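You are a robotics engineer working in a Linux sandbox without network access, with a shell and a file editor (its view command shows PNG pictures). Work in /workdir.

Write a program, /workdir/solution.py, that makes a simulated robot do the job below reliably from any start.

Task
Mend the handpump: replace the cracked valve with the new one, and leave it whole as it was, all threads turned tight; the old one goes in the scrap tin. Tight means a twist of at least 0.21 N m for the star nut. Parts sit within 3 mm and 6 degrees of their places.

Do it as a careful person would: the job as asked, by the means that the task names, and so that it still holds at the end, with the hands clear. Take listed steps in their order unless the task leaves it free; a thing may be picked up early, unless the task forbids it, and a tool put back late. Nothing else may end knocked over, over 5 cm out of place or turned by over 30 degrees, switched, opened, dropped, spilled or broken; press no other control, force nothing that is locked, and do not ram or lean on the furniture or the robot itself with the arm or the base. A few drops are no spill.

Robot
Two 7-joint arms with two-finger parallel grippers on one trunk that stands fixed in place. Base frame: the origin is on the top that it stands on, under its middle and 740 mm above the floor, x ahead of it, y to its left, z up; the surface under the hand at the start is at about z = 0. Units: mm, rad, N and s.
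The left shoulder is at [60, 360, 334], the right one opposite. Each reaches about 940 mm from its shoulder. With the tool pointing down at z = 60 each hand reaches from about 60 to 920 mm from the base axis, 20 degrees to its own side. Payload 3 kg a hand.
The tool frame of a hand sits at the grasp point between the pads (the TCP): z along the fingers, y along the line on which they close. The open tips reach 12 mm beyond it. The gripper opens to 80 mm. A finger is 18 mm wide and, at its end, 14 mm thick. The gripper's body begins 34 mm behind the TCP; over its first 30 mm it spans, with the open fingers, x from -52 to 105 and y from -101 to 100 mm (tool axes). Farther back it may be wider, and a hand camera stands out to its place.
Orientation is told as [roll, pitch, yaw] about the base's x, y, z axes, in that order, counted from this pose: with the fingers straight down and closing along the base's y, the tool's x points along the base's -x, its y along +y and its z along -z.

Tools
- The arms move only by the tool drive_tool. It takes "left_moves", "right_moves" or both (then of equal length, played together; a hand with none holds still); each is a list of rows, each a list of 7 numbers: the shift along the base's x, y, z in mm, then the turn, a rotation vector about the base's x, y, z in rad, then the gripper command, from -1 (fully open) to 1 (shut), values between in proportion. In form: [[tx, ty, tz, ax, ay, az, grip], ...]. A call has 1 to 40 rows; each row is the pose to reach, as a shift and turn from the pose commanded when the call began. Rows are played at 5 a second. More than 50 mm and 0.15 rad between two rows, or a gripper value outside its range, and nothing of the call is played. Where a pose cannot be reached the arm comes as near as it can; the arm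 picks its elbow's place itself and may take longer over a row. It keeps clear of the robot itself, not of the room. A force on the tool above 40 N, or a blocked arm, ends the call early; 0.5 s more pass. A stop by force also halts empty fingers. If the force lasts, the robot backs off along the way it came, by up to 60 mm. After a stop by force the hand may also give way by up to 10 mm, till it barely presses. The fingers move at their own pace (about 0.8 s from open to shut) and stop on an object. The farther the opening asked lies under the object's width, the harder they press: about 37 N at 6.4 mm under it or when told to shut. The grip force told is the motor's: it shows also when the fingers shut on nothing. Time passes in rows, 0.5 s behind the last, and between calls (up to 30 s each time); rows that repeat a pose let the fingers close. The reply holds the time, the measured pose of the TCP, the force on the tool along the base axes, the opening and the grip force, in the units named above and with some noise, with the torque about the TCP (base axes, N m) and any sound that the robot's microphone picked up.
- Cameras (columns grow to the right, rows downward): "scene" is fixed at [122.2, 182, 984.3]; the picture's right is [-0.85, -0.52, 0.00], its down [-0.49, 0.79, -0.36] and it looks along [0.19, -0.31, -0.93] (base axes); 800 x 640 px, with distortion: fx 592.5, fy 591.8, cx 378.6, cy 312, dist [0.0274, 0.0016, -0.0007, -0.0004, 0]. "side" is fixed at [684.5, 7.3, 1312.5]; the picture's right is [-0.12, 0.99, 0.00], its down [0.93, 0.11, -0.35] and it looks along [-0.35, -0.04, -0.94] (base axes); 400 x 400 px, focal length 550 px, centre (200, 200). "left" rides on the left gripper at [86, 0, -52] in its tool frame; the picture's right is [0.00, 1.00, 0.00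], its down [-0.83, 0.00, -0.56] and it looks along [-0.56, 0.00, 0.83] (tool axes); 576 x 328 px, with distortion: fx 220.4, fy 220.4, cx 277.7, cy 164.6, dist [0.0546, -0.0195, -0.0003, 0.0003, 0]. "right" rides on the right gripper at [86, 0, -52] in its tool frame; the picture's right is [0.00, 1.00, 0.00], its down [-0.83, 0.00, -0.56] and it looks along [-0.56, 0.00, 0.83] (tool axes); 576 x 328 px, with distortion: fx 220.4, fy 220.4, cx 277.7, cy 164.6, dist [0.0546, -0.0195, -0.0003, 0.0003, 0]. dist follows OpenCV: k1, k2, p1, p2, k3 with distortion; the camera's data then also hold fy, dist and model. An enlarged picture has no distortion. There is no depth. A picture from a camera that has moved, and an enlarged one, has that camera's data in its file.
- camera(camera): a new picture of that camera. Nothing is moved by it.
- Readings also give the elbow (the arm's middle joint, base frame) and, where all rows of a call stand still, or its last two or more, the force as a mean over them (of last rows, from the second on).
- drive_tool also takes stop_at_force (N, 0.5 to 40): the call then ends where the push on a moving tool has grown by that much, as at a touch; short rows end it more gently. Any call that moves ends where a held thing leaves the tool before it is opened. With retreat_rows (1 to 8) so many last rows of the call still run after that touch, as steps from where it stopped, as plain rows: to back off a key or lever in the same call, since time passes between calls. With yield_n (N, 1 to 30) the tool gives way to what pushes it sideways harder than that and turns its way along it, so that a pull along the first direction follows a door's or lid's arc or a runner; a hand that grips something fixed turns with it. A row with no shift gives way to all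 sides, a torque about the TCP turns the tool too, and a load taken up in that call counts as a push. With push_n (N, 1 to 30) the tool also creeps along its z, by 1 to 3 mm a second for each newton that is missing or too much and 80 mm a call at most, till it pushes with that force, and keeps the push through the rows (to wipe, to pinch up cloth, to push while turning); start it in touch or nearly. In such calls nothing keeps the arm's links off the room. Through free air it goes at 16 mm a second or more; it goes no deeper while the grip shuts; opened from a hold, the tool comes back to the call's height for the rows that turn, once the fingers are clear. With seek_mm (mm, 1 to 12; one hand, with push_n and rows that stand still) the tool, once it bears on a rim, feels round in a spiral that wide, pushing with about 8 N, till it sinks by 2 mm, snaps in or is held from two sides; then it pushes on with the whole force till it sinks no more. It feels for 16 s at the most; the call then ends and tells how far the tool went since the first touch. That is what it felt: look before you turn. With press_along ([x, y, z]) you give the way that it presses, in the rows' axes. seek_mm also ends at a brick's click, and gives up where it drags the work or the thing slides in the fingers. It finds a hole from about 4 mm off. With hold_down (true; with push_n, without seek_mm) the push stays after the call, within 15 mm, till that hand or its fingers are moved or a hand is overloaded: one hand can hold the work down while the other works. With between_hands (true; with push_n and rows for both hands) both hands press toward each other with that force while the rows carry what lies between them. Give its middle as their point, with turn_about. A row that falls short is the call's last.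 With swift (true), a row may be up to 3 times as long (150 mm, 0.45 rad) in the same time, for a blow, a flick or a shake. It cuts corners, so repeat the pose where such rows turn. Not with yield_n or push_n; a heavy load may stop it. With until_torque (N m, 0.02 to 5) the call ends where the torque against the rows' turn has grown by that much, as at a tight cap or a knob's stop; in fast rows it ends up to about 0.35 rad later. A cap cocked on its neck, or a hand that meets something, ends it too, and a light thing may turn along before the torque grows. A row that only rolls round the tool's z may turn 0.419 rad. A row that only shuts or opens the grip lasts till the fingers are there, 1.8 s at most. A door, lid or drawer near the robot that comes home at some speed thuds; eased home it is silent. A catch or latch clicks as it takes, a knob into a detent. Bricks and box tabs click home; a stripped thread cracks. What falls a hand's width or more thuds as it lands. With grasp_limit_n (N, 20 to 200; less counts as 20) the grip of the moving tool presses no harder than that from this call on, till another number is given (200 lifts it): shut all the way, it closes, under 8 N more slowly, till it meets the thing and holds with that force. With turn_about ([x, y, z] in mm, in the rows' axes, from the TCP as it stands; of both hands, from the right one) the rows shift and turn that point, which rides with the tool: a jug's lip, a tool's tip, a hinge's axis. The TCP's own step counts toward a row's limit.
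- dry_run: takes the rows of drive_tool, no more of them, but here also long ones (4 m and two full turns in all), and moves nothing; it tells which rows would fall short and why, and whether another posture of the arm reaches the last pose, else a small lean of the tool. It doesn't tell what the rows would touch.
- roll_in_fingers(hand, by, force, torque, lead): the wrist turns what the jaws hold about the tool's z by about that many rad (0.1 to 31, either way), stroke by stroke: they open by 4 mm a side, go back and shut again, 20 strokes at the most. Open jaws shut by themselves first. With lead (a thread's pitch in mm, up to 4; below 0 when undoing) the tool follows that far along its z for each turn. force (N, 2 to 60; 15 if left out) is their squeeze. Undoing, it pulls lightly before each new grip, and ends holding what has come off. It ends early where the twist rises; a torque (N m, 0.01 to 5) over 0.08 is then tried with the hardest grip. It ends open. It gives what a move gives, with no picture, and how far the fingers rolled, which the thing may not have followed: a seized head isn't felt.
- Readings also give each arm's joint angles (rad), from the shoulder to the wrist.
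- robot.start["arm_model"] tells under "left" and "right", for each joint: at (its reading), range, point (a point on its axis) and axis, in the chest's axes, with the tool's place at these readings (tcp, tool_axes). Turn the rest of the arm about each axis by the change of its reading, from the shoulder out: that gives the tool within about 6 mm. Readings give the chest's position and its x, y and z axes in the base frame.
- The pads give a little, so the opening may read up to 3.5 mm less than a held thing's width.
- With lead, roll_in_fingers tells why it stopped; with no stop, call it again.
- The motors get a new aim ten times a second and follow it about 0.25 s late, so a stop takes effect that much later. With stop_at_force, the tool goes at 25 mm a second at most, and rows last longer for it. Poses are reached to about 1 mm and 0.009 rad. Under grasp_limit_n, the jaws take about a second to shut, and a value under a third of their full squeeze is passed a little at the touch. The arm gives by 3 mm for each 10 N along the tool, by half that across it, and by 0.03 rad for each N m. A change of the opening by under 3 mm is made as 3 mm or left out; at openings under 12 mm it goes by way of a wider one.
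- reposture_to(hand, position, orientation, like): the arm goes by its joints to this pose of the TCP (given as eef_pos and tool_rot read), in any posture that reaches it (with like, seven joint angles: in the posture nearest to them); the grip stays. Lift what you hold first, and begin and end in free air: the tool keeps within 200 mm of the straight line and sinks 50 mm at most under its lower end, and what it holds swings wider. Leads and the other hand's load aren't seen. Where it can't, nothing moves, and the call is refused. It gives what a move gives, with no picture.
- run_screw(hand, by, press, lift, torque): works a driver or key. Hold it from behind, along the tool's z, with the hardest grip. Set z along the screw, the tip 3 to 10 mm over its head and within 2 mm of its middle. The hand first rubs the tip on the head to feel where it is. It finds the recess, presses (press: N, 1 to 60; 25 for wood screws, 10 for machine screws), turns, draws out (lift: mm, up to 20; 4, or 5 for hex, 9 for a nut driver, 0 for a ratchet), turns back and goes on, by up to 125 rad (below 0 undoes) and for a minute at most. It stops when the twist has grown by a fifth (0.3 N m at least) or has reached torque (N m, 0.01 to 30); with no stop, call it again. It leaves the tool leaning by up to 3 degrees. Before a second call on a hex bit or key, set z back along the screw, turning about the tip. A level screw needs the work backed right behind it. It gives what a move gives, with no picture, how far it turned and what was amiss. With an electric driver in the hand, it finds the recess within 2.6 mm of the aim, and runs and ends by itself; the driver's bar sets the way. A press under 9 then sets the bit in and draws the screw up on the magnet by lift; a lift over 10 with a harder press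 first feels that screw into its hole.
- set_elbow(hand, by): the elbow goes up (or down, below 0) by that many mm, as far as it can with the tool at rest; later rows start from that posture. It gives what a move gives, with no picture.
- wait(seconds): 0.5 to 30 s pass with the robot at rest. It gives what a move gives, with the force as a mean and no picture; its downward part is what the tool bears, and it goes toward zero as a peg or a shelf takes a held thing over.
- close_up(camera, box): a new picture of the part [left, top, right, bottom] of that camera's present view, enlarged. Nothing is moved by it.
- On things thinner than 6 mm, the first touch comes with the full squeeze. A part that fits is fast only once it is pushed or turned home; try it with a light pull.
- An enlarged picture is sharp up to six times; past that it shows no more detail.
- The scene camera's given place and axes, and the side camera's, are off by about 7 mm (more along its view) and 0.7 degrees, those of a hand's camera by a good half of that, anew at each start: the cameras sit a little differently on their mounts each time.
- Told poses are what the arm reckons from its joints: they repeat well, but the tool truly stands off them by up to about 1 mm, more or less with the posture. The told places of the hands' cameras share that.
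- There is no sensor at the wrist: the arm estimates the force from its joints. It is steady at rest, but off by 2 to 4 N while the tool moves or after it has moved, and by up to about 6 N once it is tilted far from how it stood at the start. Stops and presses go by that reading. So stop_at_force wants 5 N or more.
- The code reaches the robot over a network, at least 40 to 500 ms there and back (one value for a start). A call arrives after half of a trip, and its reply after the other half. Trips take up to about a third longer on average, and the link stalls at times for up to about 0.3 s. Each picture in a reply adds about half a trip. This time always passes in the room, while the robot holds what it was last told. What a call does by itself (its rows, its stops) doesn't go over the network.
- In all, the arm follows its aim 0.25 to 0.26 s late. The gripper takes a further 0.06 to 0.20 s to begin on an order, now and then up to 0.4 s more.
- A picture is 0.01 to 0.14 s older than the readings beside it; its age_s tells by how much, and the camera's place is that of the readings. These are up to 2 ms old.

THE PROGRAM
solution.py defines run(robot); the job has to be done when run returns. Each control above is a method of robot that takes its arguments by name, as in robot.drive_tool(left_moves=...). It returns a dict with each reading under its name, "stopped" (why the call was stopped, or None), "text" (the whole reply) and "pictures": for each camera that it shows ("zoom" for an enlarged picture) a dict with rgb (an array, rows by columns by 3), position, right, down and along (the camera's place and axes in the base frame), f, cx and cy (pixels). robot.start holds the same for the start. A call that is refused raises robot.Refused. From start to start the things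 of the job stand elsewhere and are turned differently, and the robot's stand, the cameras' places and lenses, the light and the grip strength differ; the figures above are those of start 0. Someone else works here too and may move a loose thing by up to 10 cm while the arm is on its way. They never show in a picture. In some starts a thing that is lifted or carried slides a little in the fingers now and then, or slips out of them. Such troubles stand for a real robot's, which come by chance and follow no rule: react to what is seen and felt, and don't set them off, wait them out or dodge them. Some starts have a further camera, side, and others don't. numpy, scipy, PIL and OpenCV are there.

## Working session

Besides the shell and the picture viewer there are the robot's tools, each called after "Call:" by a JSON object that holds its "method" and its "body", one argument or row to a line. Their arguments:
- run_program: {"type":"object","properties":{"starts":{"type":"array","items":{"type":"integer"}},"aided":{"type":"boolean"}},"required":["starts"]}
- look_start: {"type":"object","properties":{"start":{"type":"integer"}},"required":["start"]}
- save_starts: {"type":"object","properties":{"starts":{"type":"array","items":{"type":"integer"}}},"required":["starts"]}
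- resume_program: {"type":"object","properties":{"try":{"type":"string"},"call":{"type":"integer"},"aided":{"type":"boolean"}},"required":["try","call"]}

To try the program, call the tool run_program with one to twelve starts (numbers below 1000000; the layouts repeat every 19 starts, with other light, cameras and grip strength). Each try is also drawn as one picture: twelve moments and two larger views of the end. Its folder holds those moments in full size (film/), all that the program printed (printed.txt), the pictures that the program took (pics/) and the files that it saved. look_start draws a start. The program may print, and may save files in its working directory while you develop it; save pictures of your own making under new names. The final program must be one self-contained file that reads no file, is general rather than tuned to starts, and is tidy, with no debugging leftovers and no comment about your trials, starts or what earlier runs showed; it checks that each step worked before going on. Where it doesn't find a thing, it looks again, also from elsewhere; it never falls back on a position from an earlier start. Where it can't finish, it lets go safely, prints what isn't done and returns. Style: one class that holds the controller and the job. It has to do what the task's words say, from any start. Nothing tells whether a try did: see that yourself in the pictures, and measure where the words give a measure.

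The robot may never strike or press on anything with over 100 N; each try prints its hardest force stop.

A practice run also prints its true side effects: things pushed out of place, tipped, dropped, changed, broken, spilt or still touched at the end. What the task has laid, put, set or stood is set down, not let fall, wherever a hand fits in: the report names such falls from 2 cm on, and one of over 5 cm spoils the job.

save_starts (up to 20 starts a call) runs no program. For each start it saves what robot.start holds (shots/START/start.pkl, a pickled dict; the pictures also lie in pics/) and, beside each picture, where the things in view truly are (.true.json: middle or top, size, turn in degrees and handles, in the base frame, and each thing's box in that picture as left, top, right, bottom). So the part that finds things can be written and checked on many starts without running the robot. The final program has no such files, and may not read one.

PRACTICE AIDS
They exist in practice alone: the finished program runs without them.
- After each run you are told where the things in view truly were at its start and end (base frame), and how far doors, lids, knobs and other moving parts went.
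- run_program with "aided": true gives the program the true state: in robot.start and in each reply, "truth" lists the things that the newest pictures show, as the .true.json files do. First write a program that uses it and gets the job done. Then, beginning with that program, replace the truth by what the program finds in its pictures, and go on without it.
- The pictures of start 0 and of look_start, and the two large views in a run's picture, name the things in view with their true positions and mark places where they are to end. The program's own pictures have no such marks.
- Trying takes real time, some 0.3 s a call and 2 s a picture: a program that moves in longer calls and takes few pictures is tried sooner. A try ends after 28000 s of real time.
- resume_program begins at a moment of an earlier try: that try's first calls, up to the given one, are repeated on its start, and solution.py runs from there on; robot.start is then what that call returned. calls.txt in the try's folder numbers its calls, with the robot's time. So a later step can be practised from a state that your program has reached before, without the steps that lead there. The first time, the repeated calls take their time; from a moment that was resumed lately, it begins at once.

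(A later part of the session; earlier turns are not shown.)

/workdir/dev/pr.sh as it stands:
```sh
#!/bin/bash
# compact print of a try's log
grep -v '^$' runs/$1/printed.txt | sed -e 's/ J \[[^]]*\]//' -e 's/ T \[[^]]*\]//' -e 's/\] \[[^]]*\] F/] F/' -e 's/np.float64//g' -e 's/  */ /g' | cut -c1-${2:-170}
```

Call:
{"method": "run_program", "body": {
  "starts": [100,101,102,103,104,105,106,107,108,109,110,111],
  "aided": true
}}

```text
start 100: the program ran to its end; ended at 488 s after 245 calls; force stops 0; side effects: none; picture: runs/013_start100/film.png
truly, at the start (base frame, mm): new valve middle [284.0, 216.0, 11.0], turned -25.0 degrees; pump barrel middle [308.0, 0.0, 122.0], turned -90.0 degrees; star nut middle [328.0, 72.0, 72.0], turned -90.0 degrees; star nut middle [328.0, -72.0, 72.0], turned -90.0 degrees; cracked valve middle [328.0, 0.0, 61.0], turned -90.0 degrees; pump scrap top [379.0, -169.0, 4.0], turned -66.0 degrees; leaflet middle [578.0, -112.0, 133.0], turned -93.0 degrees; scrap tin middle [379.0, -169.0, 15.0], turned -66.0 degrees; twine spool middle [648.0, 540.0, 36.0], turned -90.0 degrees
truly, at the end (base frame, mm): new valve middle [328.0, 0.0, 61.0], turned -25.0 degrees; pump barrel middle [308.0, 0.0, 122.0], turned -90.0 degrees; star nut middle [328.0, 72.0, 79.0], turned -87.0 degrees; star nut middle [328.0, -72.0, 79.0], turned -150.0 degrees; cracked valve middle [380.0, -172.0, 15.0], turned -90.0 degrees; pump scrap top [379.0, -169.0, 4.0], turned -66.0 degrees; clay pot middle [628.0, -560.0, 43.0], turned -90.0 degrees; twine spool middle [648.0, 540.0, 36.0], turned -90.0 degrees

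start 101: the program ran to its end; ended at 546 s after 247 calls; force stops 0; side effects: pump pot was pushed out of place; picture: runs/013_start101/film.png
truly, at the start (base frame, mm): new valve middle [195.0, 169.0, 11.0], turned 12.0 degrees; pump barrel middle [258.0, 0.0, 122.0], turned -90.0 degrees; star nut middle [278.0, 72.0, 72.0], turned -90.0 degrees; star nut middle [278.0, -72.0, 72.0], turned -90.0 degrees; cracked valve middle [278.0, 0.0, 61.0], turned -90.0 degrees; pump scrap top [268.0, -186.0, 4.0], turned 174.0 degrees; leaflet middle [490.0, -115.0, 133.0], turned -80.0 degrees; scrap tin middle [268.0, -186.0, 15.0], turned 174.0 degrees; clay pot middle [578.0, -560.0, 43.0], turned -90.0 degrees; twine spool middle [598.0, 540.0, 36.0], turned -90.0 degrees
truly, at the end (base frame, mm): new valve middle [278.0, 0.0, 61.0], turned 11.0 degrees; pump barrel middle [258.0, 7.0, 122.0], turned -117.0 degrees; star nut middle [278.0, 72.0, 79.0], turned -101.0 degrees; star nut middle [278.0, -72.0, 79.0], turned -89.0 degrees; cracked valve middle [268.0, -187.0, 15.0], turned -105.0 degrees; pump scrap top [268.0, -186.0, 4.0], turned 174.0 degrees; clay pot middle [649.0, -602.0, 43.0], turned -62.0 degrees

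start 102: the program ran to its end; ended at 445 s after 242 calls; force stops 0; side effects: none; picture: runs/013_start102/film.png
truly, at the start (base frame, mm): new valve middle [387.0, 225.0, 11.0], turned 63.0 degrees; pump barrel middle [358.0, -50.0, 122.0], turned -90.0 degrees; star nut middle [378.0, 22.0, 72.0], turned -90.0 degrees; star nut middle [378.0, -122.0, 72.0], turned -90.0 degrees; cracked valve middle [378.0, -50.0, 61.0], turned -90.0 degrees; pump scrap top [276.0, -214.0, 4.0], turned 167.0 degrees; leaflet middle [604.0, -82.0, 133.0], turned -85.0 degrees; scrap tin middle [276.0, -214.0, 15.0], turned 167.0 degrees; clay pot middle [678.0, -610.0, 43.0], turned -90.0 degrees
truly, at the end (base frame, mm): new valve middle [378.0, -49.0, 61.0], turned 61.0 degrees; pump barrel middle [358.0, -51.0, 122.0], turned -90.0 degrees; star nut middle [378.0, 22.0, 79.0], turned -102.0 degrees; star nut middle [378.0, -122.0, 79.0], turned -89.0 degrees; cracked valve middle [275.0, -215.0, 15.0], turned -105.0 degrees; pump scrap top [276.0, -214.0, 4.0], turned 167.0 degrees; clay pot middle [678.0, -610.0, 43.0], turned -90.0 degrees; twine spool middle [698.0, 490.0, 36.0], turned -90.0 degrees

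start 103: the program ran to its end; ended at 489 s after 237 calls; force stops 0; side effects: none; picture: runs/013_start103/film.png
truly, at the start (base frame, mm): new valve middle [247.0, 265.0, 11.0], turned 166.0 degrees; pump barrel middle [309.0, 100.0, 122.0], turned -90.0 degrees; star nut middle [328.0, 172.0, 72.0], turned -90.0 degrees; star nut middle [328.0, 28.0, 72.0], turned -90.0 degrees; cracked valve middle [328.0, 100.0, 61.0], turned -90.0 degrees; pump scrap top [302.0, -85.0, 4.0], turned -75.0 degrees; leaflet middle [576.0, 148.0, 133.0], turned -95.0 degrees; twine spool middle [648.0, 640.0, 36.0], turned -90.0 degrees
truly, at the end (base frame, mm): new valve middle [328.0, 100.0, 61.0], turned 166.0 degrees; pump barrel middle [309.0, 101.0, 122.0], turned -90.0 degrees; star nut middle [328.0, 172.0, 79.0], turned -88.0 degrees; star nut middle [328.0, 28.0, 79.0], turned -93.0 degrees; cracked valve middle [302.0, -85.0, 15.0], turned -150.0 degrees; pump scrap top [302.0, -85.0, 4.0], turned -75.0 degrees; clay pot middle [628.0, -460.0, 43.0], turned -90.0 degrees; leaflet middle [576.0, 148.0, 133.0], turned -95.0 degrees

start 104: the program ran to its end; ended at 514 s after 249 calls; force stops 0; side effects: none; picture: runs/013_start104/film.png
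truly, at the start (base frame, mm): new valve middle [336.0, 233.0, 11.0], turned 161.0 degrees; pump barrel middle [358.0, 0.0, 122.0], turned -90.0 degrees; star nut middle [378.0, 72.0, 72.0], turned -90.0 degrees; star nut middle [378.0, -72.0, 72.0], turned -90.0 degrees; cracked valve middle [378.0, 0.0, 61.0], turned -90.0 degrees; pump scrap top [316.0, -182.0, 4.0], turned -99.0 degrees; leaflet middle [587.0, 9.0, 133.0], turned -96.0 degrees; scrap tin middle [316.0, -182.0, 15.0], turned -99.0 degrees
truly, at the end (base frame, mm): new valve middle [377.0, 0.0, 61.0], turned 160.0 degrees; pump barrel middle [358.0, 0.0, 122.0], turned -90.0 degrees; star nut middle [378.0, 72.0, 79.0], turned 92.0 degrees; star nut middle [378.0, -72.0, 79.0], turned -88.0 degrees; cracked valve middle [316.0, -183.0, 15.0], turned -165.0 degrees; pump scrap top [316.0, -182.0, 4.0], turned -99.0 degrees; clay pot middle [678.0, -560.0, 43.0], turned -90.0 degrees

start 105: the program ran to its end; ended at 379 s after 195 calls; force stops 0; side effects: none; picture: runs/013_start105/film.png
truly, at the start (base frame, mm): new valve middle [233.0, 226.0, 11.0], turned -139.0 degrees; pump barrel middle [258.0, 50.0, 122.0], turned -90.0 degrees; star nut middle [278.0, 122.0, 72.0], turned -90.0 degrees; star nut middle [278.0, -22.0, 72.0], turned -90.0 degrees; cracked valve middle [278.0, 50.0, 61.0], turned -90.0 degrees; pump scrap top [281.0, -228.0, 4.0], turned -127.0 degrees; leaflet middle [486.0, 110.0, 133.0], turned -92.0 degrees; scrap tin middle [281.0, -228.0, 15.0], turned -127.0 degrees; twine spool middle [598.0, 590.0, 36.0], turned -90.0 degrees
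truly, at the end (base frame, mm): new valve middle [233.0, 226.0, 11.0], turned -139.0 degrees; pump barrel middle [501.0, -259.0, 68.0], turned -90.0 degrees; star nut middle [440.0, -179.0, 8.0], turned -45.0 degrees; cracked valve middle [281.0, -5.0, 79.0], turned -74.0 degrees; pump scrap top [281.0, -228.0, 4.0], turned -127.0 degrees; scrap tin middle [281.0, -228.0, 15.0], turned -127.0 degrees; leaflet middle [486.0, 110.0, 133.0], turned -92.0 degrees; clay pot middle [578.0, -510.0, 43.0], turned -90.0 degrees

start 106: the program ran to its end; ended at 87 s after 31 calls; force stops 1, the hardest at 55 N; side effects: pump nut1 is still touched; picture: runs/013_start106/film.png
truly, at the start (base frame, mm): new valve middle [287.0, 167.0, 11.0], turned -10.0 degrees; pump barrel middle [359.0, 50.0, 122.0], turned -90.0 degrees; star nut middle [378.0, 122.0, 72.0], turned -90.0 degrees; star nut middle [378.0, -22.0, 72.0], turned -90.0 degrees; cracked valve middle [378.0, 50.0, 61.0], turned -90.0 degrees; pump scrap top [291.0, -135.0, 4.0], turned -77.0 degrees; leaflet middle [600.0, -6.0, 133.0], turned -95.0 degrees; scrap tin middle [291.0, -135.0, 15.0], turned -77.0 degrees
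truly, at the end (base frame, mm): new valve middle [287.0, 167.0, 11.0], turned -10.0 degrees; pump barrel middle [359.0, 50.0, 122.0], turned -90.0 degrees; star nut middle [378.0, 122.0, 72.0], turned -90.0 degrees; star nut middle [378.0, -22.0, 76.0], turned 100.0 degrees; cracked valve middle [378.0, 50.0, 61.0], turned -90.0 degrees; pump scrap top [291.0, -135.0, 4.0], turned -77.0 degrees; scrap tin middle [291.0, -135.0, 15.0], turned -77.0 degrees; leaflet middle [600.0, -6.0, 133.0], turned -95.0 degrees; twine spool middle [698.0, 590.0, 36.0], turned -90.0 degrees

start 107: the program ran to its end; ended at 439 s after 244 calls; force stops 0; side effects: none; picture: runs/013_start107/film.png
truly, at the start (base frame, mm): new valve middle [382.0, -82.0, 11.0], turned -156.0 degrees; pump barrel middle [358.0, 50.0, 122.0], turned -90.0 degrees; star nut middle [378.0, 122.0, 72.0], turned -90.0 degrees; star nut middle [378.0, -22.0, 72.0], turned -90.0 degrees; cracked valve middle [378.0, 50.0, 61.0], turned -90.0 degrees; pump scrap top [244.0, -156.0, 4.0], turned -89.0 degrees; leaflet middle [591.0, -35.0, 133.0], turned -77.0 degrees; clay pot middle [678.0, -510.0, 43.0], turned -90.0 degrees
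truly, at the end (base frame, mm): new valve middle [378.0, 50.0, 61.0], turned -155.0 degrees; pump barrel middle [359.0, 51.0, 122.0], turned -90.0 degrees; star nut middle [378.0, 122.0, 79.0], turned -87.0 degrees; star nut middle [378.0, -22.0, 79.0], turned -88.0 degrees; cracked valve middle [245.0, -156.0, 15.0], turned -150.0 degrees; pump scrap top [244.0, -156.0, 4.0], turned -89.0 degrees; clay pot middle [678.0, -510.0, 43.0], turned -90.0 degrees

start 108: the program ran to its end; ended at 329 s after 121 calls; force stops 1, the hardest at 65 N; side effects: none; picture: runs/013_start108/film.png
truly, at the start (base frame, mm): new valve middle [357.0, 215.0, 11.0], turned 57.0 degrees; pump barrel middle [358.0, 50.0, 122.0], turned -90.0 degrees; star nut middle [378.0, 122.0, 72.0], turned -90.0 degrees; star nut middle [378.0, -22.0, 72.0], turned -90.0 degrees; pump scrap top [203.0, -228.0, 4.0], turned -128.0 degrees; leaflet middle [599.0, -59.0, 133.0], turned -93.0 degrees
truly, at the end (base frame, mm): new valve middle [357.0, 215.0, 11.0], turned 57.0 degrees; pump barrel middle [359.0, 49.0, 122.0], turned -90.0 degrees; star nut middle [502.0, 220.0, 8.0], turned -13.0 degrees; star nut middle [379.0, -99.0, 8.0], turned -45.0 degrees; pump scrap top [203.0, -228.0, 4.0], turned -128.0 degrees; leaflet middle [599.0, -59.0, 133.0], turned -93.0 degrees; clay pot middle [678.0, -510.0, 43.0], turned -90.0 degrees; scrap tin middle [203.0, -228.0, 15.0], turned -128.0 degrees

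start 109: the program ran to its end; ended at 453 s after 245 calls; force stops 0; side effects: none; picture: runs/013_start109/film.png
truly, at the start (base frame, mm): new valve middle [335.0, -74.0, 11.0], turned -180.0 degrees; pump barrel middle [309.0, 50.0, 122.0], turned -90.0 degrees; star nut middle [328.0, 122.0, 72.0], turned -90.0 degrees; star nut middle [328.0, -22.0, 72.0], turned -90.0 degrees; pump scrap top [214.0, -232.0, 4.0], turned -51.0 degrees; leaflet middle [524.0, 173.0, 133.0], turned -83.0 degrees; clay pot middle [628.0, -510.0, 43.0], turned -90.0 degrees
truly, at the end (base frame, mm): new valve middle [328.0, 49.0, 61.0], turned -180.0 degrees; pump barrel middle [308.0, 50.0, 122.0], turned -91.0 degrees; star nut middle [328.0, 122.0, 79.0], turned -90.0 degrees; star nut middle [328.0, -22.0, 79.0], turned -75.0 degrees; cracked valve middle [214.0, -233.0, 15.0], turned -120.0 degrees; pump scrap top [214.0, -232.0, 4.0], turned -51.0 degrees; clay pot middle [628.0, -510.0, 43.0], turned -90.0 degrees; leaflet middle [524.0, 173.0, 133.0], turned -83.0 degrees

start 110: the program ran to its end; ended at 317 s after 119 calls; force stops 1, the hardest at 40 N; side effects: pump barrel is still touched; picture: runs/013_start110/film.png
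truly, at the start (base frame, mm): new valve middle [404.0, 198.0, 11.0], turned 162.0 degrees; pump barrel middle [358.0, 50.0, 122.0], turned -90.0 degrees; star nut middle [378.0, 122.0, 72.0], turned -90.0 degrees; star nut middle [378.0, -22.0, 72.0], turned -90.0 degrees; cracked valve middle [378.0, 50.0, 61.0], turned -90.0 degrees; pump scrap top [433.0, -264.0, 4.0], turned -127.0 degrees; leaflet middle [654.0, 19.0, 133.0], turned -84.0 degrees; scrap tin middle [433.0, -264.0, 15.0], turned -127.0 degrees; twine spool middle [698.0, 590.0, 36.0], turned -90.0 degrees
truly, at the end (base frame, mm): new valve middle [404.0, 198.0, 11.0], turned 162.0 degrees; pump barrel middle [358.0, 51.0, 122.0], turned -90.0 degrees; star nut middle [180.0, -60.0, 8.0], turned -102.0 degrees; star nut middle [440.0, -80.0, 8.0], turned -44.0 degrees; cracked valve middle [378.0, 50.0, 61.0], turned -90.0 degrees; pump scrap top [433.0, -264.0, 4.0], turned -127.0 degrees; leaflet middle [654.0, 19.0, 133.0], turned -84.0 degrees; scrap tin middle [433.0, -264.0, 15.0], turned -127.0 degrees; twine spool middle [698.0, 590.0, 36.0], turned -90.0 degrees

start 111: the program ran to its end; ended at 498 s after 245 calls; force stops 0; side effects: none; picture: runs/013_start111/film.png
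truly, at the start (base frame, mm): new valve middle [359.0, 177.0, 11.0], turned 53.0 degrees; pump barrel middle [308.0, 0.0, 122.0], turned -90.0 degrees; star nut middle [328.0, 72.0, 72.0], turned -90.0 degrees; star nut middle [328.0, -72.0, 72.0], turned -90.0 degrees; cracked valve middle [328.0, 0.0, 61.0], turned -90.0 degrees; pump scrap top [341.0, -154.0, 4.0], turned -6.0 degrees; leaflet middle [551.0, 101.0, 133.0], turned -85.0 degrees; scrap tin middle [341.0, -154.0, 15.0], turned -6.0 degrees; twine spool middle [648.0, 540.0, 36.0], turned -90.0 degrees; clay pot middle [628.0, -560.0, 43.0], turned -90.0 degrees
truly, at the end (base frame, mm): new valve middle [328.0, -1.0, 61.0], turned 53.0 degrees; pump barrel middle [309.0, 0.0, 122.0], turned -90.0 degrees; star nut middle [328.0, 72.0, 79.0], turned -87.0 degrees; star nut middle [328.0, -72.0, 79.0], turned -74.0 degrees; cracked valve middle [342.0, -153.0, 15.0], turned -105.0 degrees; pump scrap top [341.0, -154.0, 4.0], turned -6.0 degrees; clay pot middle [628.0, -560.0, 43.0], turned -90.0 degrees; twine spool middle [648.0, 540.0, 36.0], turned -90.0 degrees
```

```bash
cd /workdir; for n in 105 106 108 110; do echo == $n; dev/pr.sh 013_start$n 230 | grep -v -e "run down" -e "undo 3[56]" | tail -14; done
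```

```text
== 105
 seen right new valve [233.0, 226.0, 11.0] -139.0 0 [0.0, 21.0]
 seen right pump barrel [501.0, -259.0, 68.0] -90.0 0 [0.0, 135.0]
 seen right star nut [480.0, 440.0, 8.0] -12.0 0 [0.0, 16.0]
 seen right star nut [440.0, -179.0, 8.0] -45.0 0 [0.0, 16.0]
 seen right cracked valve [281.0, -5.0, 79.0] -74.0 43 [45.0, 114.0]
 seen scene new valve [233.0, 226.0, 11.0] -139.0 0 [0.0, 21.0]
 seen scene pump barrel [501.0, -259.0, 68.0] -90.0 0 [0.0, 135.0]
 seen scene star nut [480.0, 440.0, 8.0] -12.0 0 [0.0, 16.0]
 seen scene star nut [440.0, -179.0, 8.0] -45.0 0 [0.0, 16.0]
 seen scene cracked valve [281.0, -5.0, 79.0] -74.0 43 [45.0, 114.0]
 seen side new valve [233.0, 226.0, 11.0] -139.0 0 [0.0, 21.0]
 seen side pump barrel [501.0, -259.0, 68.0] -90.0 0 [0.0, 135.0]
 seen side star nut [440.0, -179.0, 8.0] -45.0 0 [0.0, 16.0]
 seen side cracked valve [281.0, -5.0, 79.0] -74.0 43 [45.0, 114.0]
== 106
 seen right pump barrel [359.0, 50.0, 122.0] -90.0 0 [54.0, 189.0]
 seen right star nut [378.0, 122.0, 72.0] -90.0 0 [64.0, 80.0]
 seen right star nut [378.0, -22.0, 76.0] 100.0 0 [68.0, 84.0]
 seen right cracked valve [378.0, 50.0, 61.0] -90.0 0 [50.0, 71.0]
 seen scene new valve [287.0, 167.0, 11.0] -10.0 0 [0.0, 21.0]
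 seen scene pump barrel [359.0, 50.0, 122.0] -90.0 0 [54.0, 189.0]
 seen scene star nut [378.0, 122.0, 72.0] -90.0 0 [64.0, 80.0]
 seen scene star nut [378.0, -22.0, 76.0] 100.0 0 [68.0, 84.0]
 seen scene cracked valve [378.0, 50.0, 61.0] -90.0 0 [50.0, 71.0]
 seen side new valve [287.0, 167.0, 11.0] -10.0 0 [0.0, 21.0]
 seen side pump barrel [359.0, 50.0, 122.0] -90.0 0 [54.0, 189.0]
 seen side star nut [378.0, 122.0, 72.0] -90.0 0 [64.0, 80.0]
 seen side star nut [378.0, -22.0, 76.0] 100.0 0 [68.0, 84.0]
 seen side cracked valve [378.0, 50.0, 61.0] -90.0 0 [50.0, 71.0]
== 108
 seen left star nut [502.0, 220.0, 8.0] -13.0 0 [0.0, 16.0]
 seen left star nut [379.0, -99.0, 8.0] -45.0 0 [0.0, 16.0]
 seen right new valve [357.0, 215.0, 11.0] 57.0 0 [0.0, 21.0]
 seen right pump barrel [359.0, 49.0, 122.0] -90.0 0 [54.0, 189.0]
 seen right star nut [502.0, 220.0, 8.0] -13.0 0 [0.0, 16.0]
 seen right star nut [379.0, -99.0, 8.0] -45.0 0 [0.0, 16.0]
 seen scene new valve [357.0, 215.0, 11.0] 57.0 0 [0.0, 21.0]
 seen scene pump barrel [359.0, 49.0, 122.0] -90.0 0 [54.0, 189.0]
 seen scene star nut [502.0, 220.0, 8.0] -13.0 0 [0.0, 16.0]
 seen scene star nut [379.0, -99.0, 8.0] -45.0 0 [0.0, 16.0]
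 seen side new valve [357.0, 215.0, 11.0] 57.0 0 [0.0, 21.0]
 seen side pump barrel [359.0, 49.0, 122.0] -90.0 0 [54.0, 189.0]
 seen side star nut [502.0, 220.0, 8.0] -13.0 0 [0.0, 16.0]
 seen side star nut [379.0, -99.0, 8.0] -45.0 0 [0.0, 16.0]
== 110
 seen right pump barrel [358.0, 51.0, 122.0] -90.0 0 [54.0, 189.0]
 seen right star nut [180.0, -60.0, 8.0] -102.0 0 [0.0, 16.0]
 seen right star nut [440.0, -80.0, 8.0] -44.0 0 [0.0, 16.0]
 seen right cracked valve [378.0, 50.0, 61.0] -90.0 0 [50.0, 71.0]
 seen scene new valve [404.0, 198.0, 11.0] 162.0 0 [0.0, 21.0]
 seen scene pump barrel [358.0, 51.0, 122.0] -90.0 0 [54.0, 189.0]
 seen scene star nut [180.0, -60.0, 8.0] -102.0 0 [0.0, 16.0]
 seen scene star nut [440.0, -80.0, 8.0] -44.0 0 [0.0, 16.0]
 seen scene cracked valve [378.0, 50.0, 61.0] -90.0 0 [50.0, 71.0]
 seen side new valve [404.0, 198.0, 11.0] 162.0 0 [0.0, 21.0]
 seen side pump barrel [358.0, 51.0, 122.0] -90.0 0 [54.0, 189.0]
 seen side star nut [180.0, -60.0, 8.0] -102.0 0 [0.0, 16.0]
 seen side star nut [440.0, -80.0, 8.0] -44.0 0 [0.0, 16.0]
 seen side cracked valve [378.0, 50.0, 61.0] -90.0 0 [50.0, 71.0]
```

```bash
cd /workdir && for n in 105 106 108 110; do echo == $n; dev/pr.sh 013_start$n 300 | grep -v -e "run down" -e "undo 3[56]" -e seen | tail -7; done; echo; grep -h "^park" runs/013_start101/printed.txt; for n in 100 101 102 103 104 105 107 108 109 110 111; do echo == $n $(grep -c MOVED runs/013_start$n/printed.txt) $(grep -c dry: runs/013_start$n/printed.txt); grep -h "truth.*\[(" runs/013_start$n/printed.txt | sed -e 's/ *truth //' -e 's/\[[^]]*\] tilt//' -e "s/\[('[a-z]*', //" -e 's/)\]//' -e 's/ //g' -e 's/valve/V/;s/barrel/B/;s/rightnut/RN/;s/leftnut/LN/' | tr '\n' ' '; echo; done
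```

```text
== 105
 369.2 left grip old valve [278.8, 50.2, 70.0] F [0.4, -1.0, 1.5] gap 20.8 38.3 
 truth old valve [279.0, 50.0, 50.0, 0.0] tilt 0 [('left', [-0.2, 0.2, 9.0])]
 371.1 left lift 3 [278.9, 50.1, 73.1] F [-0.6, -1.3, -1.9] gap 20.8 37.8 
 373.5 left lifted [278.4, 50.7, 114.6] F [0.8, -1.4, -2.6] gap 20.8 38.1 
 truth old valve [278.0, 50.0, 95.0, 0.0] tilt 0 [('left', [-0.8, -0.2, 9.6])]
 375.8 left STOP [280.7, -114.4, 115.1] F [1.1, 1.0, -0.5] gap 0.0 29.5 stopped in row 6 (left hand): the held thing left the tool; the commanded pose is now the measured one ['stopped in row 6 (left hand): the held thing left the tool; the commanded pose is now the measured one']
FAILED Trouble('stopped on the way')
== 106
 12.4 right travel 1 off 1.2 [377.5, -21.1, 205.3] F [-0.2, 2.1, -0.1] gap 60.1 0.1 
 14.6 right travel 1 off 0.7 [377.9, -24.3, 126.8] F [-0.9, 1.7, -0.3] gap 46.0 0.0 
clear [(2.8), (2.8), (2.8)] [(72.7), (60.3), (58.3)]
 17.8 right grip [377.5, -24.6, 81.5] F [3.3, -2.6, 2.5] gap 29.6 34.8 
 21.0 right first [379.4, -23.7, 80.3] F [0.5, 1.6, -0.5] gap 29.9 35.2 
 84.2 right STOP [378.3, -23.9, 85.9] F [-0.1, 1.2, 1.2] gap 29.6 35.2 stopped in row 29 (right hand): the force on the tool passed its limit at 55 N (the readings are from after the stop); the commanded pose is now the measured one ['stops so far: 1, the hardest at 55 N', 'stopped in row 29 (right 
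FAILED Trouble('stopped in a stroke')
== 108
 315.4 right down by -2.1 [480.3, -419.8, 119.9] F [2.5, 0.5, 0.3] gap 0.0 22.2 
 318.2 right let go [480.0, -419.7, 121.5] F [1.7, 0.9, -1.0] gap 79.5 0.0 
 truth barrel [378.7, 50.0, 54.0, 0.0] tilt 0 
 322.6 right travel 1 off 0.6 [439.4, -500.0, 329.9] F [0.0, 0.4, 0.3] gap 79.5 0.1 
valve old valve left [378. 50. 69.5 -1.57 0. ] 5.750223986756867
 326.0 left STOP [379.7, 77.7, 187.0] F [1.0, 0.2, 0.1] gap 41.8 0.1 stopped in row 12 (left hand): the force on the tool passed its limit at 65 N (the readings are from after the stop); the commanded pose is now the measured one ['stops so far: 1, the hardest at 65 N', 'stopped in row 12 (left hand
FAILED Trouble('stopped on the way')
== 110
 305.1 right over [480.0, -479.8, 126.0] F [1.0, -0.4, -1.1] gap 0.0 23.2 
 306.6 right down by -3.7 [479.9, -479.9, 118.3] F [-0.3, 1.0, -1.1] gap 0.0 23.4 
 309.2 right let go [480.0, -480.3, 120.4] F [0.3, 0.3, -2.0] gap 79.9 0.1 
 truth barrel [377.7, 51.0, 54.0, 0.0] tilt 0 
valve old valve right [378. 50. 69.5 1.57 0. ] 6.100485734382589
 314.5 right STOP [384.5, 16.2, 177.9] F [-0.6, -4.2, 1.1] gap 41.8 0.0 stopped in row 14 (right hand): the force on the tool passed its limit at 40 N (the readings are from after the stop); the commanded pose is now the measured one ['stops so far: 1, the hardest at 40 N', 'stopped in row 14 (right
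FAILED Trouble('stopped on the way')

park right nut [ 440. -400.    0.    0.] 5.847689031345107
park left nut [420. 160.   0.   0.] 3.651592370775994
park barrel [ 520. -480.    0.    0.] 5.481500704334906
== 100 0 2
RN0[0.5,0.1,9.2] LN0[0.6,-0.3,8.9] B0[19.9,-0.3,53.7] B0[19.8,0.0,54.6] B0[18.9,0.3,54.2] oldV0[-0.6,-0.3,8.5] oldV0[-0.7,-0.2,9.2] oldV1[-0.8,-0.4,14.7] newV0[0.3,-0.0,7.8] newV0[0.1,-0.6,8.8] newV0[0.1,-0.4,8.8] B0[20.6,-0.2,54.1] B0[20.7,0.6,54.7] B0[20.4,-0.3,54.5] RN0[2.0,-0.2,9.2] RN0[1.9,-0.2,9.0] RN0[4.1,-0.4,12.0] LN0[2.1,0.2,9.3] LN0[2.1,-0.0,8.8] LN0[2.6,-0.1,9.3] 
== 101 0 4
RN0[1.9,-0.8,8.7] LN0[0.8,-0.1,10.1] B0[19.8,-0.3,53.4] B0[19.2,-0.6,54.3] B22[4.3,4.3,52.0] oldV0[-0.4,0.5,8.7] oldV0[-0.4,0.4,8.8] oldV0[-0.2,-0.1,9.5] newV0[0.1,-0.8,8.8] newV0[-0.3,-1.0,9.1] newV0[0.1,-0.5,9.0] B0[19.0,4.0,54.6] B0[19.2,4.8,54.4] B0[19.1,5.1,54.8] RN0[1.9,0.0,9.8] RN0[2.1,-0.7,9.7] RN0[1.8,0.1,9.7] LN0[1.2,-0.3,10.3] LN0[1.1,-0.1,10.4] LN0[0.7,-0.2,10.5] 
== 102 0 0
RN1[2.8,0.1,13.0] LN0[0.9,-0.4,9.2] B0[20.0,-0.2,54.0] B0[19.9,0.1,55.0] B0[19.3,0.0,54.5] oldV0[-0.0,-0.8,8.4] oldV0[-0.4,-0.6,9.0] oldV0[0.2,-1.1,9.1] newV0[-0.4,1.1,8.0] newV0[-0.5,0.4,8.2] newV0[-0.8,0.4,8.2] B0[19.4,0.0,53.6] B0[19.1,0.1,54.1] B0[19.7,0.3,54.5] RN0[0.9,0.6,9.4] RN0[1.1,0.8,9.6] RN0[0.5,0.5,9.6] LN0[1.4,-0.1,9.3] LN0[0.8,-0.6,9.4] LN0[1.9,-0.6,9.1] 
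== 103 0 0
RN0[1.9,-0.4,9.8] LN0[1.0,-0.9,10.0] B0[20.5,0.4,53.5] B0[19.8,0.9,54.0] B0[19.4,0.3,53.6] oldV0[-0.2,-0.1,7.3] oldV0[0.1,-0.4,7.6] oldV0[0.1,0.4,7.6] newV0[0.1,-0.5,8.5] newV0[-0.1,-0.6,8.9] newV0[0.4,-0.6,8.8] B0[19.4,0.4,53.7] B0[20.0,0.2,54.7] B0[20.3,0.8,55.0] RN0[2.7,-0.7,9.5] RN0[2.4,-0.8,9.4] RN0[2.9,-1.3,9.8] LN0[1.3,-0.7,9.0] LN0[2.1,-0.7,8.8] LN0[2.2,-0.7,8.6] 
== 104 0 0
RN0[1.2,1.4,11.0] LN1[1.4,-0.4,10.3] B0[19.2,-0.5,53.8] B0[18.9,0.1,54.6] B0[18.5,1.4,54.0] oldV0[0.2,0.0,9.2] oldV0[-0.0,0.1,9.9] oldV0[-0.0,-0.6,9.0] newV0[0.4,0.5,7.8] newV0[0.4,0.5,7.9] newV0[0.2,0.2,7.9] B0[20.4,0.7,54.0] B0[20.2,0.6,55.3] B0[21.1,-0.1,55.0] RN0[1.5,0.7,9.2] RN0[0.6,0.6,9.4] RN0[1.2,0.7,9.6] LN0[2.4,0.4,8.2] LN0[3.0,-0.4,7.9] LN0[3.0,-0.2,7.8] 
== 105 0 57
RN0[1.5,0.3,9.4] LN0[1.0,-0.7,9.0] B0[19.6,-0.1,54.0] B0[19.4,0.1,55.2] B0[19.2,-0.3,53.9] oldV0[-0.2,0.2,9.0] oldV0[-0.8,-0.2,9.6] 
== 107 0 0
RN0[1.6,-0.8,9.6] LN0[0.8,0.7,9.6] B0[19.8,-0.4,54.5] B0[19.3,-0.3,54.9] B0[19.0,0.2,55.0] oldV0[0.0,0.5,8.1] oldV0[0.2,0.7,8.8] oldV0[0.1,0.3,9.0] newV0[-0.2,0.7,8.0] newV0[-0.0,0.5,8.3] newV0[-0.5,0.6,8.9] B0[19.6,-0.3,53.3] B0[19.7,0.5,53.7] B0[20.0,0.5,53.8] RN0[1.8,0.2,9.3] RN0[1.3,0.5,9.0] RN0[1.8,-0.7,9.5] LN0[2.4,0.6,9.9] LN0[2.5,0.5,9.5] LN0[2.4,-0.0,9.9] 
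== 108 0 0
RN1[3.7,0.8,16.6] LN0[0.7,0.3,9.6] B0[19.5,-0.5,53.9] 
== 109 0 1
RN0[0.6,-0.4,9.8] LN0[0.7,-0.0,10.0] B0[19.9,-0.2,54.0] B0[19.9,-0.2,55.0] B0[19.2,0.5,54.6] oldV0[-0.1,0.5,8.5] oldV0[-0.9,0.3,8.8] oldV0[-0.4,0.3,9.3] newV0[-1.1,0.2,8.0] newV0[-1.4,-0.3,8.2] newV0[-0.7,-0.2,8.8] B0[19.6,0.8,54.3] B0[19.8,0.4,55.2] B0[19.8,0.6,55.0] RN0[1.1,0.2,10.0] RN0[1.5,0.2,10.0] RN0[1.9,0.3,9.5] LN0[1.4,-0.2,9.8] LN0[1.4,0.1,9.3] LN0[0.6,-0.2,10.3] 
== 110 0 0
RN0[1.5,0.1,10.0] LN0[2.2,-0.3,9.1] B0[19.6,-0.2,54.0] 
== 111 0 4
RN0[1.3,0.2,10.6] LN0[0.5,0.0,9.4] B0[20.3,0.1,53.8] B0[20.0,-0.7,54.3] B0[20.7,0.1,54.0] oldV0[1.0,-0.3,8.3] oldV0[0.9,-0.5,9.4] oldV0[1.0,0.2,8.5] newV0[1.0,-0.3,8.6] newV0[0.6,-0.6,8.5] newV0[1.1,-0.3,8.6] B0[20.6,-0.2,53.7] B0[20.2,-0.4,54.0] B0[20.3,-0.5,53.8] RN0[2.2,0.1,9.4] RN0[2.6,0.3,8.9] RN0[2.6,0.1,9.5] LN0[2.3,0.0,9.9] LN0[2.2,0.1,9.4] LN0[2.5,-0.4,10.0] 
```

```bash
cd /workdir && for n in 108 110; do echo == $n; dev/pr.sh 013_start$n 170 | grep -A9 "grip barrel" | head -10; done; echo == 101; dev/pr.sh 013_start101 170 | grep -A16 "grip barrel" | head -17;  dev/pr.sh 013_start101 170 | grep -A14 "grip barrel" | tail -13; tail -3 runs/013_start106/calls.txt;  dev/pr.sh 013_start105 170 | grep -B1 -A4 "^valve" | head
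```

```text
== 108
 303.5 right grip barrel [377.4, 49.4, 175.9] F [2.3, -0.8, 0.7] gap 56.0 31.8 
 truth barrel [377.7, 49.0, 54.0, 0.0] tilt 0 [('right', [19.5, -0.5, 53.9])]
 305.3 right lift 3 [378.0, 49.6, 177.3] F [1.9, -1.0, -4.3] gap 56.0 31.7 
 307.5 right STOP [378.3, 50.0, 221.1] F [1.5, 0.0, 0.2] gap 29.2 0.1 stopped in row 8 (right hand): the held thing left the tool; the commanded pose is now the measured 
 307.5 right lifted [378.3, 50.0, 221.1] F [1.5, 0.0, 0.2] gap 29.2 0.1 stopped in row 8 (right hand): the held thing left the tool; the commanded pose is now the measure
 truth barrel [378.7, 50.0, 54.0, 0.0] tilt 0 
park barrel [ 480. -420. 0. 0.] 4.938028036987902
 312.3 right travel 3 off 0.4 [480.4, -420.0, 147.1] F [0.2, -0.5, 1.0] gap 0.0 22.1 
 truth barrel [378.7, 50.0, 54.0, 0.0] tilt 0 
 313.7 right over [480.0, -419.8, 127.2] F [1.0, -0.6, 0.8] gap 0.0 22.3 
== 110
 294.9 right grip barrel [377.6, 50.2, 176.0] F [-0.2, -2.0, 0.3] gap 55.9 34.0 
 truth barrel [377.7, 50.0, 54.0, 0.0] tilt 0 [('right', [19.6, -0.2, 54.0])]
 297.2 right lift 3 [377.6, 49.9, 178.6] F [2.2, 1.2, -4.7] gap 55.9 34.3 
 298.6 right STOP [378.4, 50.3, 212.2] F [2.6, 1.8, 0.1] gap 34.8 0.1 stopped in row 5 (right hand): the held thing left the tool; the commanded pose is now the measured 
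 298.6 right lifted [378.4, 50.3, 212.2] F [2.6, 1.8, 0.1] gap 34.8 0.1 stopped in row 5 (right hand): the held thing left the tool; the commanded pose is now the measure
 truth barrel [377.7, 51.0, 54.0, 0.0] tilt 0 
park barrel [ 480. -480. 0. 0.] 5.498598631580948
 303.9 right travel 3 off 1.1 [480.1, -479.9, 145.9] F [-0.4, -0.4, -0.7] gap 0.0 23.7 
 truth barrel [377.7, 51.0, 54.0, 0.0] tilt 0 
 305.1 right over [480.0, -479.8, 126.0] F [1.0, -0.4, -1.1] gap 0.0 23.2 
== 101
 333.4 right grip barrel [277.6, 0.2, 175.5] F [-1.5, -1.3, 7.4] gap 56.0 39.9 
 truth barrel [277.7, 0.0, 54.0, 0.0] tilt 0 [('right', [19.8, -0.3, 53.4])]
 335.8 right lift 3 [277.7, 0.4, 176.4] F [-1.0, -1.1, -5.5] gap 56.0 40.1 
 338.3 right lifted [277.9, 0.4, 220.4] F [-1.2, 1.4, -4.9] gap 56.0 40.3 
 truth barrel [278.7, 0.0, 98.0, 0.0] tilt 0 [('right', [19.2, -0.6, 54.3])]
 dry: [ 520. -480. 122. 0. 0.] right hand would fall short: row 3, 4, 5, 6 (row 3: joint 2, 4 at its end (1 is at the shoulder); short by 201.0 mm and 
park barrel [ 520. -480. 0. 0.] 5.481500704334906
 345.9 right travel 4 off 1.2 [520.5, -479.5, 146.0] F [0.3, 0.6, -5.8] gap 54.2 39.6 
 truth barrel [535.11, -479.77, -2.0, -0.24] tilt 22 [('right', [4.3, 4.3, 52.0])]
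 347.9 right over [520.1, -479.1, 125.9] F [-1.7, 1.1, -5.4] gap 54.2 39.6 
 349.8 right down by 1.5 [521.1, -479.3, 123.5] F [-2.0, 2.8, 4.4] gap 54.2 40.6 
 353.1 right let go [520.6, -479.1, 123.4] F [-0.9, 1.2, -1.3] gap 79.9 0.0 
 truth barrel [568.11, -479.77, 0.0, -0.24] tilt 0 
 359.2 right travel 1 off 1.1 [440.1, -499.1, 329.3] F [0.9, 0.4, 0.2] gap 79.9 0.0 
valve old valve left [278. 0. 69.5 -1.83 0. ] 5.178008675562928
 363.5 left travel 1 off 0.8 [277.8, 0.7, 179.9] F [-0.3, 2.6, -1.7] gap 41.8 0.0 
 truth old valve [278.0, 0.0, 50.0, 0.0] tilt 0 
 442.7 right lift 3 [567.7, -479.6, 123.8] F [-0.5, -0.3, -5.8] gap 54.2 39.2 
 445.2 right lifted [567.9, -479.8, 167.5] F [-0.6, 0.6, -6.3] gap 54.2 39.6 
 truth barrel [568.03, -480.1, 45.0, -0.26] tilt 0 [('right', [19.2, 4.8, 54.4])]
 452.2 right travel 4 off 0.5 [278.1, -0.5, 220.9] F [-2.1, 0.5, -3.8] gap 54.2 39.3 
 truth barrel [278.03, -0.1, 81.0, -0.26] tilt 0 [('right', [19.1, 5.1, 54.8])]
 455.9 right over [279.4, 3.3, 190.7] F [-1.2, 7.2, 17.4] gap 54.7 39.6 
 457.8 right down by 11.0 [279.3, 6.4, 187.0] F [-1.9, 16.2, 26.5] gap 55.6 40.6 
 461.9 right let go [279.2, 7.0, 192.8] F [-0.6, 1.9, 1.0] gap 79.9 0.2 
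 truth barrel [275.55, -1.94, 54.0, -0.47] tilt 0 
 469.1 right travel 3 off 0.4 [439.7, -402.5, 127.7] F [0.2, 2.1, 0.8] gap 46.1 0.1 
 truth right nut [439.0, -401.0, 0.0, 0.3] tilt 0 
 471.4 right travel 1 off 0.7 [438.5, -403.2, 62.8] F [-1.0, 0.9, 1.7] gap 46.1 0.1 
 truth right nut [439.0, -401.0, 0.0, 0.3] tilt 0 
29 86.2 s camera
30 86.4 s camera
31 86.7 s camera
 357.3 right travel 1 off 1.6 [440.9, -498.7, 329.7] F [2.0, 1.5, -0.2] gap 80.0 0.0 
valve old valve left [278. 50. 69.5 -1.83 0. ] 6.975548233147666
 362.8 left travel 1 off 2.2 [278.9, 48.8, 177.9] F [0.4, 1.5, 1.0] gap 41.6 0.0 
 truth old valve [278.0, 50.0, 50.0, 0.0] tilt 0 
 365.6 left travel 1 off 0.7 [278.2, 50.6, 114.9] F [0.9, -0.5, 1.1] gap 41.6 0.0 
 truth old valve [278.0, 50.0, 50.0, 0.0] tilt 0 
```

View /workdir/runs/013_start106/film.png

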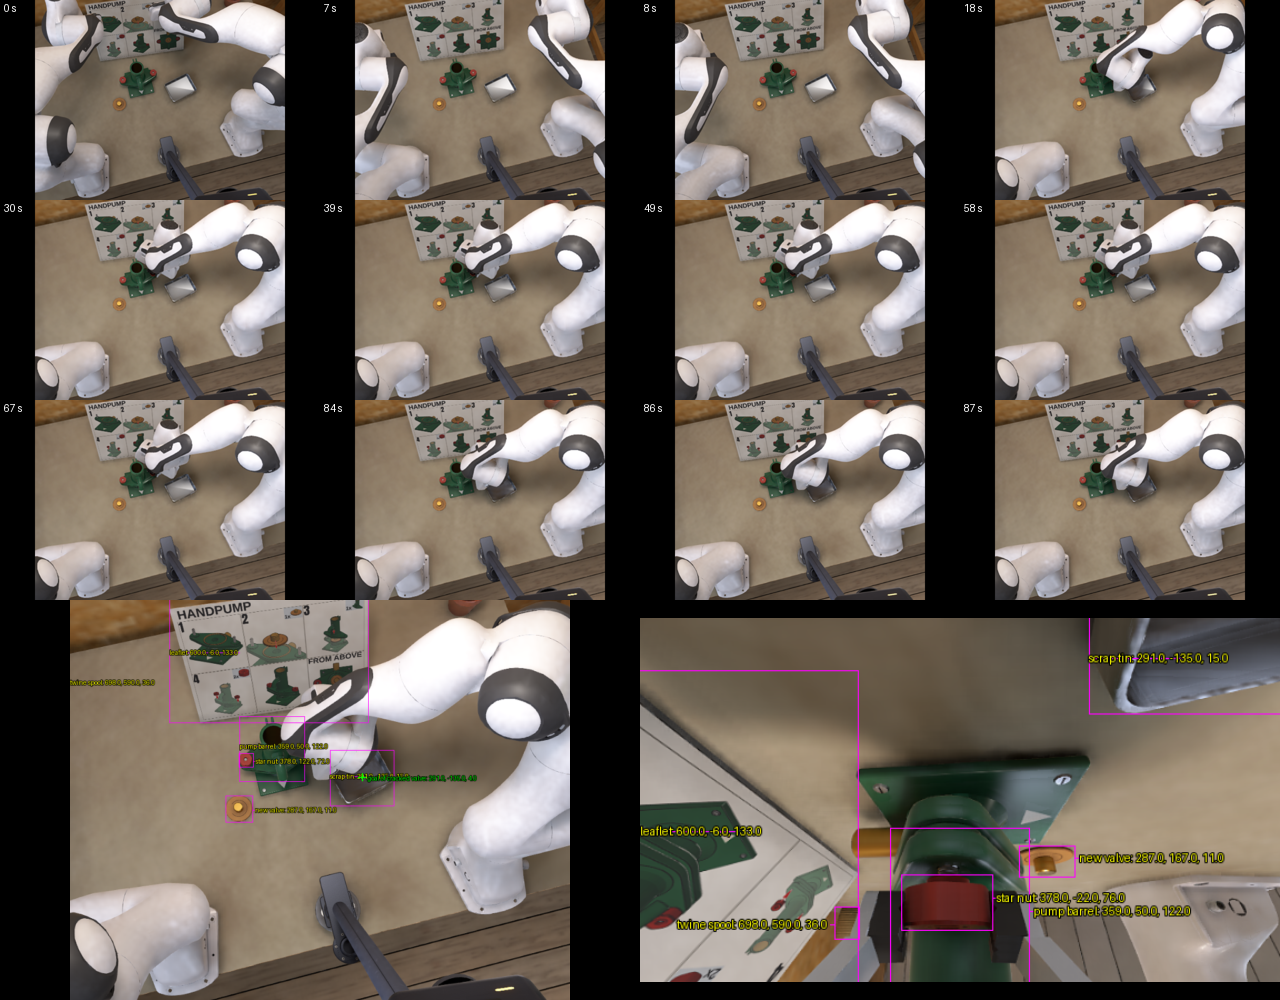

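```bash
cd /workdir && for n in 100 101 102 103 104 105 107 108 109 110 111; do echo -n "$n: "; grep -h -e "^park" -e "truth new valve" -e "truth right nut" -e "truth left nut" runs/013_start$n/printed.txt | grep -v "\[(" | sed -e 's/ *truth //;s/tilt.*//;s/\.0//g;s/, [-0-9.]*\] *$//;s/  */ /g;s/\] [0-9.]*$//;s/ 0\. 0\.//' | uniq | grep -v -e ", 64" -e ", 50" -e ", 7[0-9]$"| tr '\n' ';' | sed 's/ nut//g;s/ valve//g;s/ //g'; echo; done
cat > dev/recm.py <<'E'
# montage of recorded pictures: recm.py out cols width run:index...
import sys,pickle,cv2,numpy as np
out,cols,w=sys.argv[1],int(sys.argv[2]),int(sys.argv[3]); ims=[]; cache={}
for a in sys.argv[4:]:
    run,sel=a.split(':')
    rec=cache.setdefault(run,pickle.load(open(f'/workdir/runs/{run}/rec.pkl','rb')))
    for s in sel.split(','):
        rs=[rec[int(s)]] if s.lstrip('-').isdigit() else [r for r in rec if r['tag']==s]
        for r in rs:
            im=np.ascontiguousarray(r['pic']['rgb'][...,::-1]); h=int(w*328/576)
            im=cv2.resize(im,(w,h),interpolation=cv2.INTER_AREA)
            cv2.putText(im,f"{run[-3:]} {r['cam']} {r['tag']}",(3,12),0,0.42,(0,255,255),1); ims.append(im)
while len(ims)%cols: ims.append(np.zeros_like(ims[0]))
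cv2.imwrite(out,np.vstack([np.hstack(ims[i:i+cols]) for i in range(0,len(ims),cols)]))
E
python3 -c "
import pickle
r=pickle.load(open('runs/013_start100/rec.pkl','rb'))
print([(i,x['cam'][0],x['tag']) for i,x in enumerate(r)])"
python3 dev/recm.py pics/a.png 3 576 013_start100:0,1 013_start101:0,1 013_start107:0,1 013_start108:0,1 012_start2:0,1 013_start109:0,1
```

```text
100: new[284,216,0;parkright[460.-380.;right[460,-379,0;parkleft[440.140.;left[440,139,0;parkbarrel[440.-540.;new[284,216,0;right[460,-379,0;left[440,139,0;
101: new[195,169,0;parkright[440.-400.;right[439,-401,0;parkleft[420.160.;left[420,160,0;parkbarrel[520.-480.;new[195,169,0;right[439,-401,0;left[420,160,0;
102: new[387,225,0;parkright[180.60.;right[180,60,0;parkleft[380.100.;left[380,100,0;parkbarrel[480.-440.;new[387,225,0;right[180,60,0;left[380,100,0;
103: new[247,265,0;parkright[440.-140.;right[441,-140,0;parkleft[440.400.;left[439,400,0;parkbarrel[520.-220.;new[247,265,0;right[441,-140,0;left[439,400,0;
104: new[336,233,0;parkright[460.-260.;right[460,-259,0;parkleft[460.260.;left[460,259,0;parkbarrel[520.-400.;new[336,233,0;right[460,-259,0;left[460,259,0;
105: new[233,226,0;parkright[440.-180.;right[440,-179,0;parkleft[480.440.;left[480,440,0;parkbarrel[520.-260.;
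107: new[382,-82,0;parkright[160.60.;right[160,60,0;parkleft[460.220.;left[460,219,0;parkbarrel[460.-300.;new[382,-82,0;right[160,60,0;left[460,219,0;
108: new[357,215,0;parkright[380.-100.;right[379,-99,0;parkleft[500.220.;left[502,220,0;parkbarrel[480.-420.;
109: new[335,-74,0;parkright[460.-120.;right[460,-119,0;parkleft[440.440.;left[440,436,0;parkbarrel[480.-280.;new[335,-74,0;right[460,-119,0;left[440,436,0;
110: new[404,198,0;parkright[440.-80.;right[440,-80,0;parkleft[180.-60.;left[180,-60,0;parkbarrel[480.-480.;
111: new[359,177,0;parkright[480.-200.;right[480,-199,0;parkleft[460.380.;left[460,380,0;parkbarrel[480.-360.;new[359,177,0;right[480,-199,0;left[460,380,0;
[(0, 'l', 'survey'), (1, 'r', 'survey'), (2, 's', 'survey'), (3, 's', 'survey'), (4, 'r', 'nut far'), (5, 'r', 'nut far zoom'), (6, 'r', 'nut near zoom'), (7, 'r', 'nut gripped'), (8, 'r', 'nut off'), (9, 'r', 'right nut carried'), (10, 'r', 'right nut parked'), (11, 'l', 'nut far'), (12, 'l', 'nut far zoom'), (13, 'l', 'nut near zoom'), (14, 'l', 'nut gripped'), (15, 'l', 'nut off'), (16, 'l', 'left nut carried'), (17, 'l', 'left nut parked'), (18, 'r', 'barrel far'), (19, 'r', 'barrel near'), (20, 'r', 'barrel gripped'), (21, 'r', 'barrel lifted'), (22, 'r', 'barrel carried'), (23, 'r', 'barrel parked'), (24, 's', 'open'), (25, 'l', 'old valve far'), (26, 'l', 'old valve near'), (27, 'l', 'old valve gripped'), (28, 'l', 'old valve lifted'), (29, 'l', 'old valve over'), (30, 'l', 'old valve carried'), (31, 'l', 'old valve placed'), (32, 's', 'empty'), (33, 'r', 'new valve far'), (34, 'r', 'new valve near'), (35, 'r', 'new valve gripped'), (36, 'r', 'new valve lifted'), (37, 'r', 'new valve over'), (38, 'r', 'new valve carried'), (39, 'r', 'new valve placed'), (40, 'r', 'barrel far'), (41, 'r', 'barrel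 near'), (42, 'r', 'barrel gripped'), (43, 'r', 'barrel lifted'), (44, 'r', 'barrel over'), (45, 'r', 'barrel placed'), (46, 'r', 'right nut far'), (47, 'r', 'right nut near'), (48, 'r', 'right nut gripped'), (49, 'r', 'right nut lifted'), (50, 'r', 'nut over stud'), (51, 'r', 'nut done'), (52, 'l', 'left nut far'), (53, 'l', 'left nut near'), (54, 'l', 'left nut gripped'), (55, 'l', 'left nut lifted'), (56, 'l', 'nut over stud'), (57, 'l', 'nut done'), (58, 's', 'end')]
```

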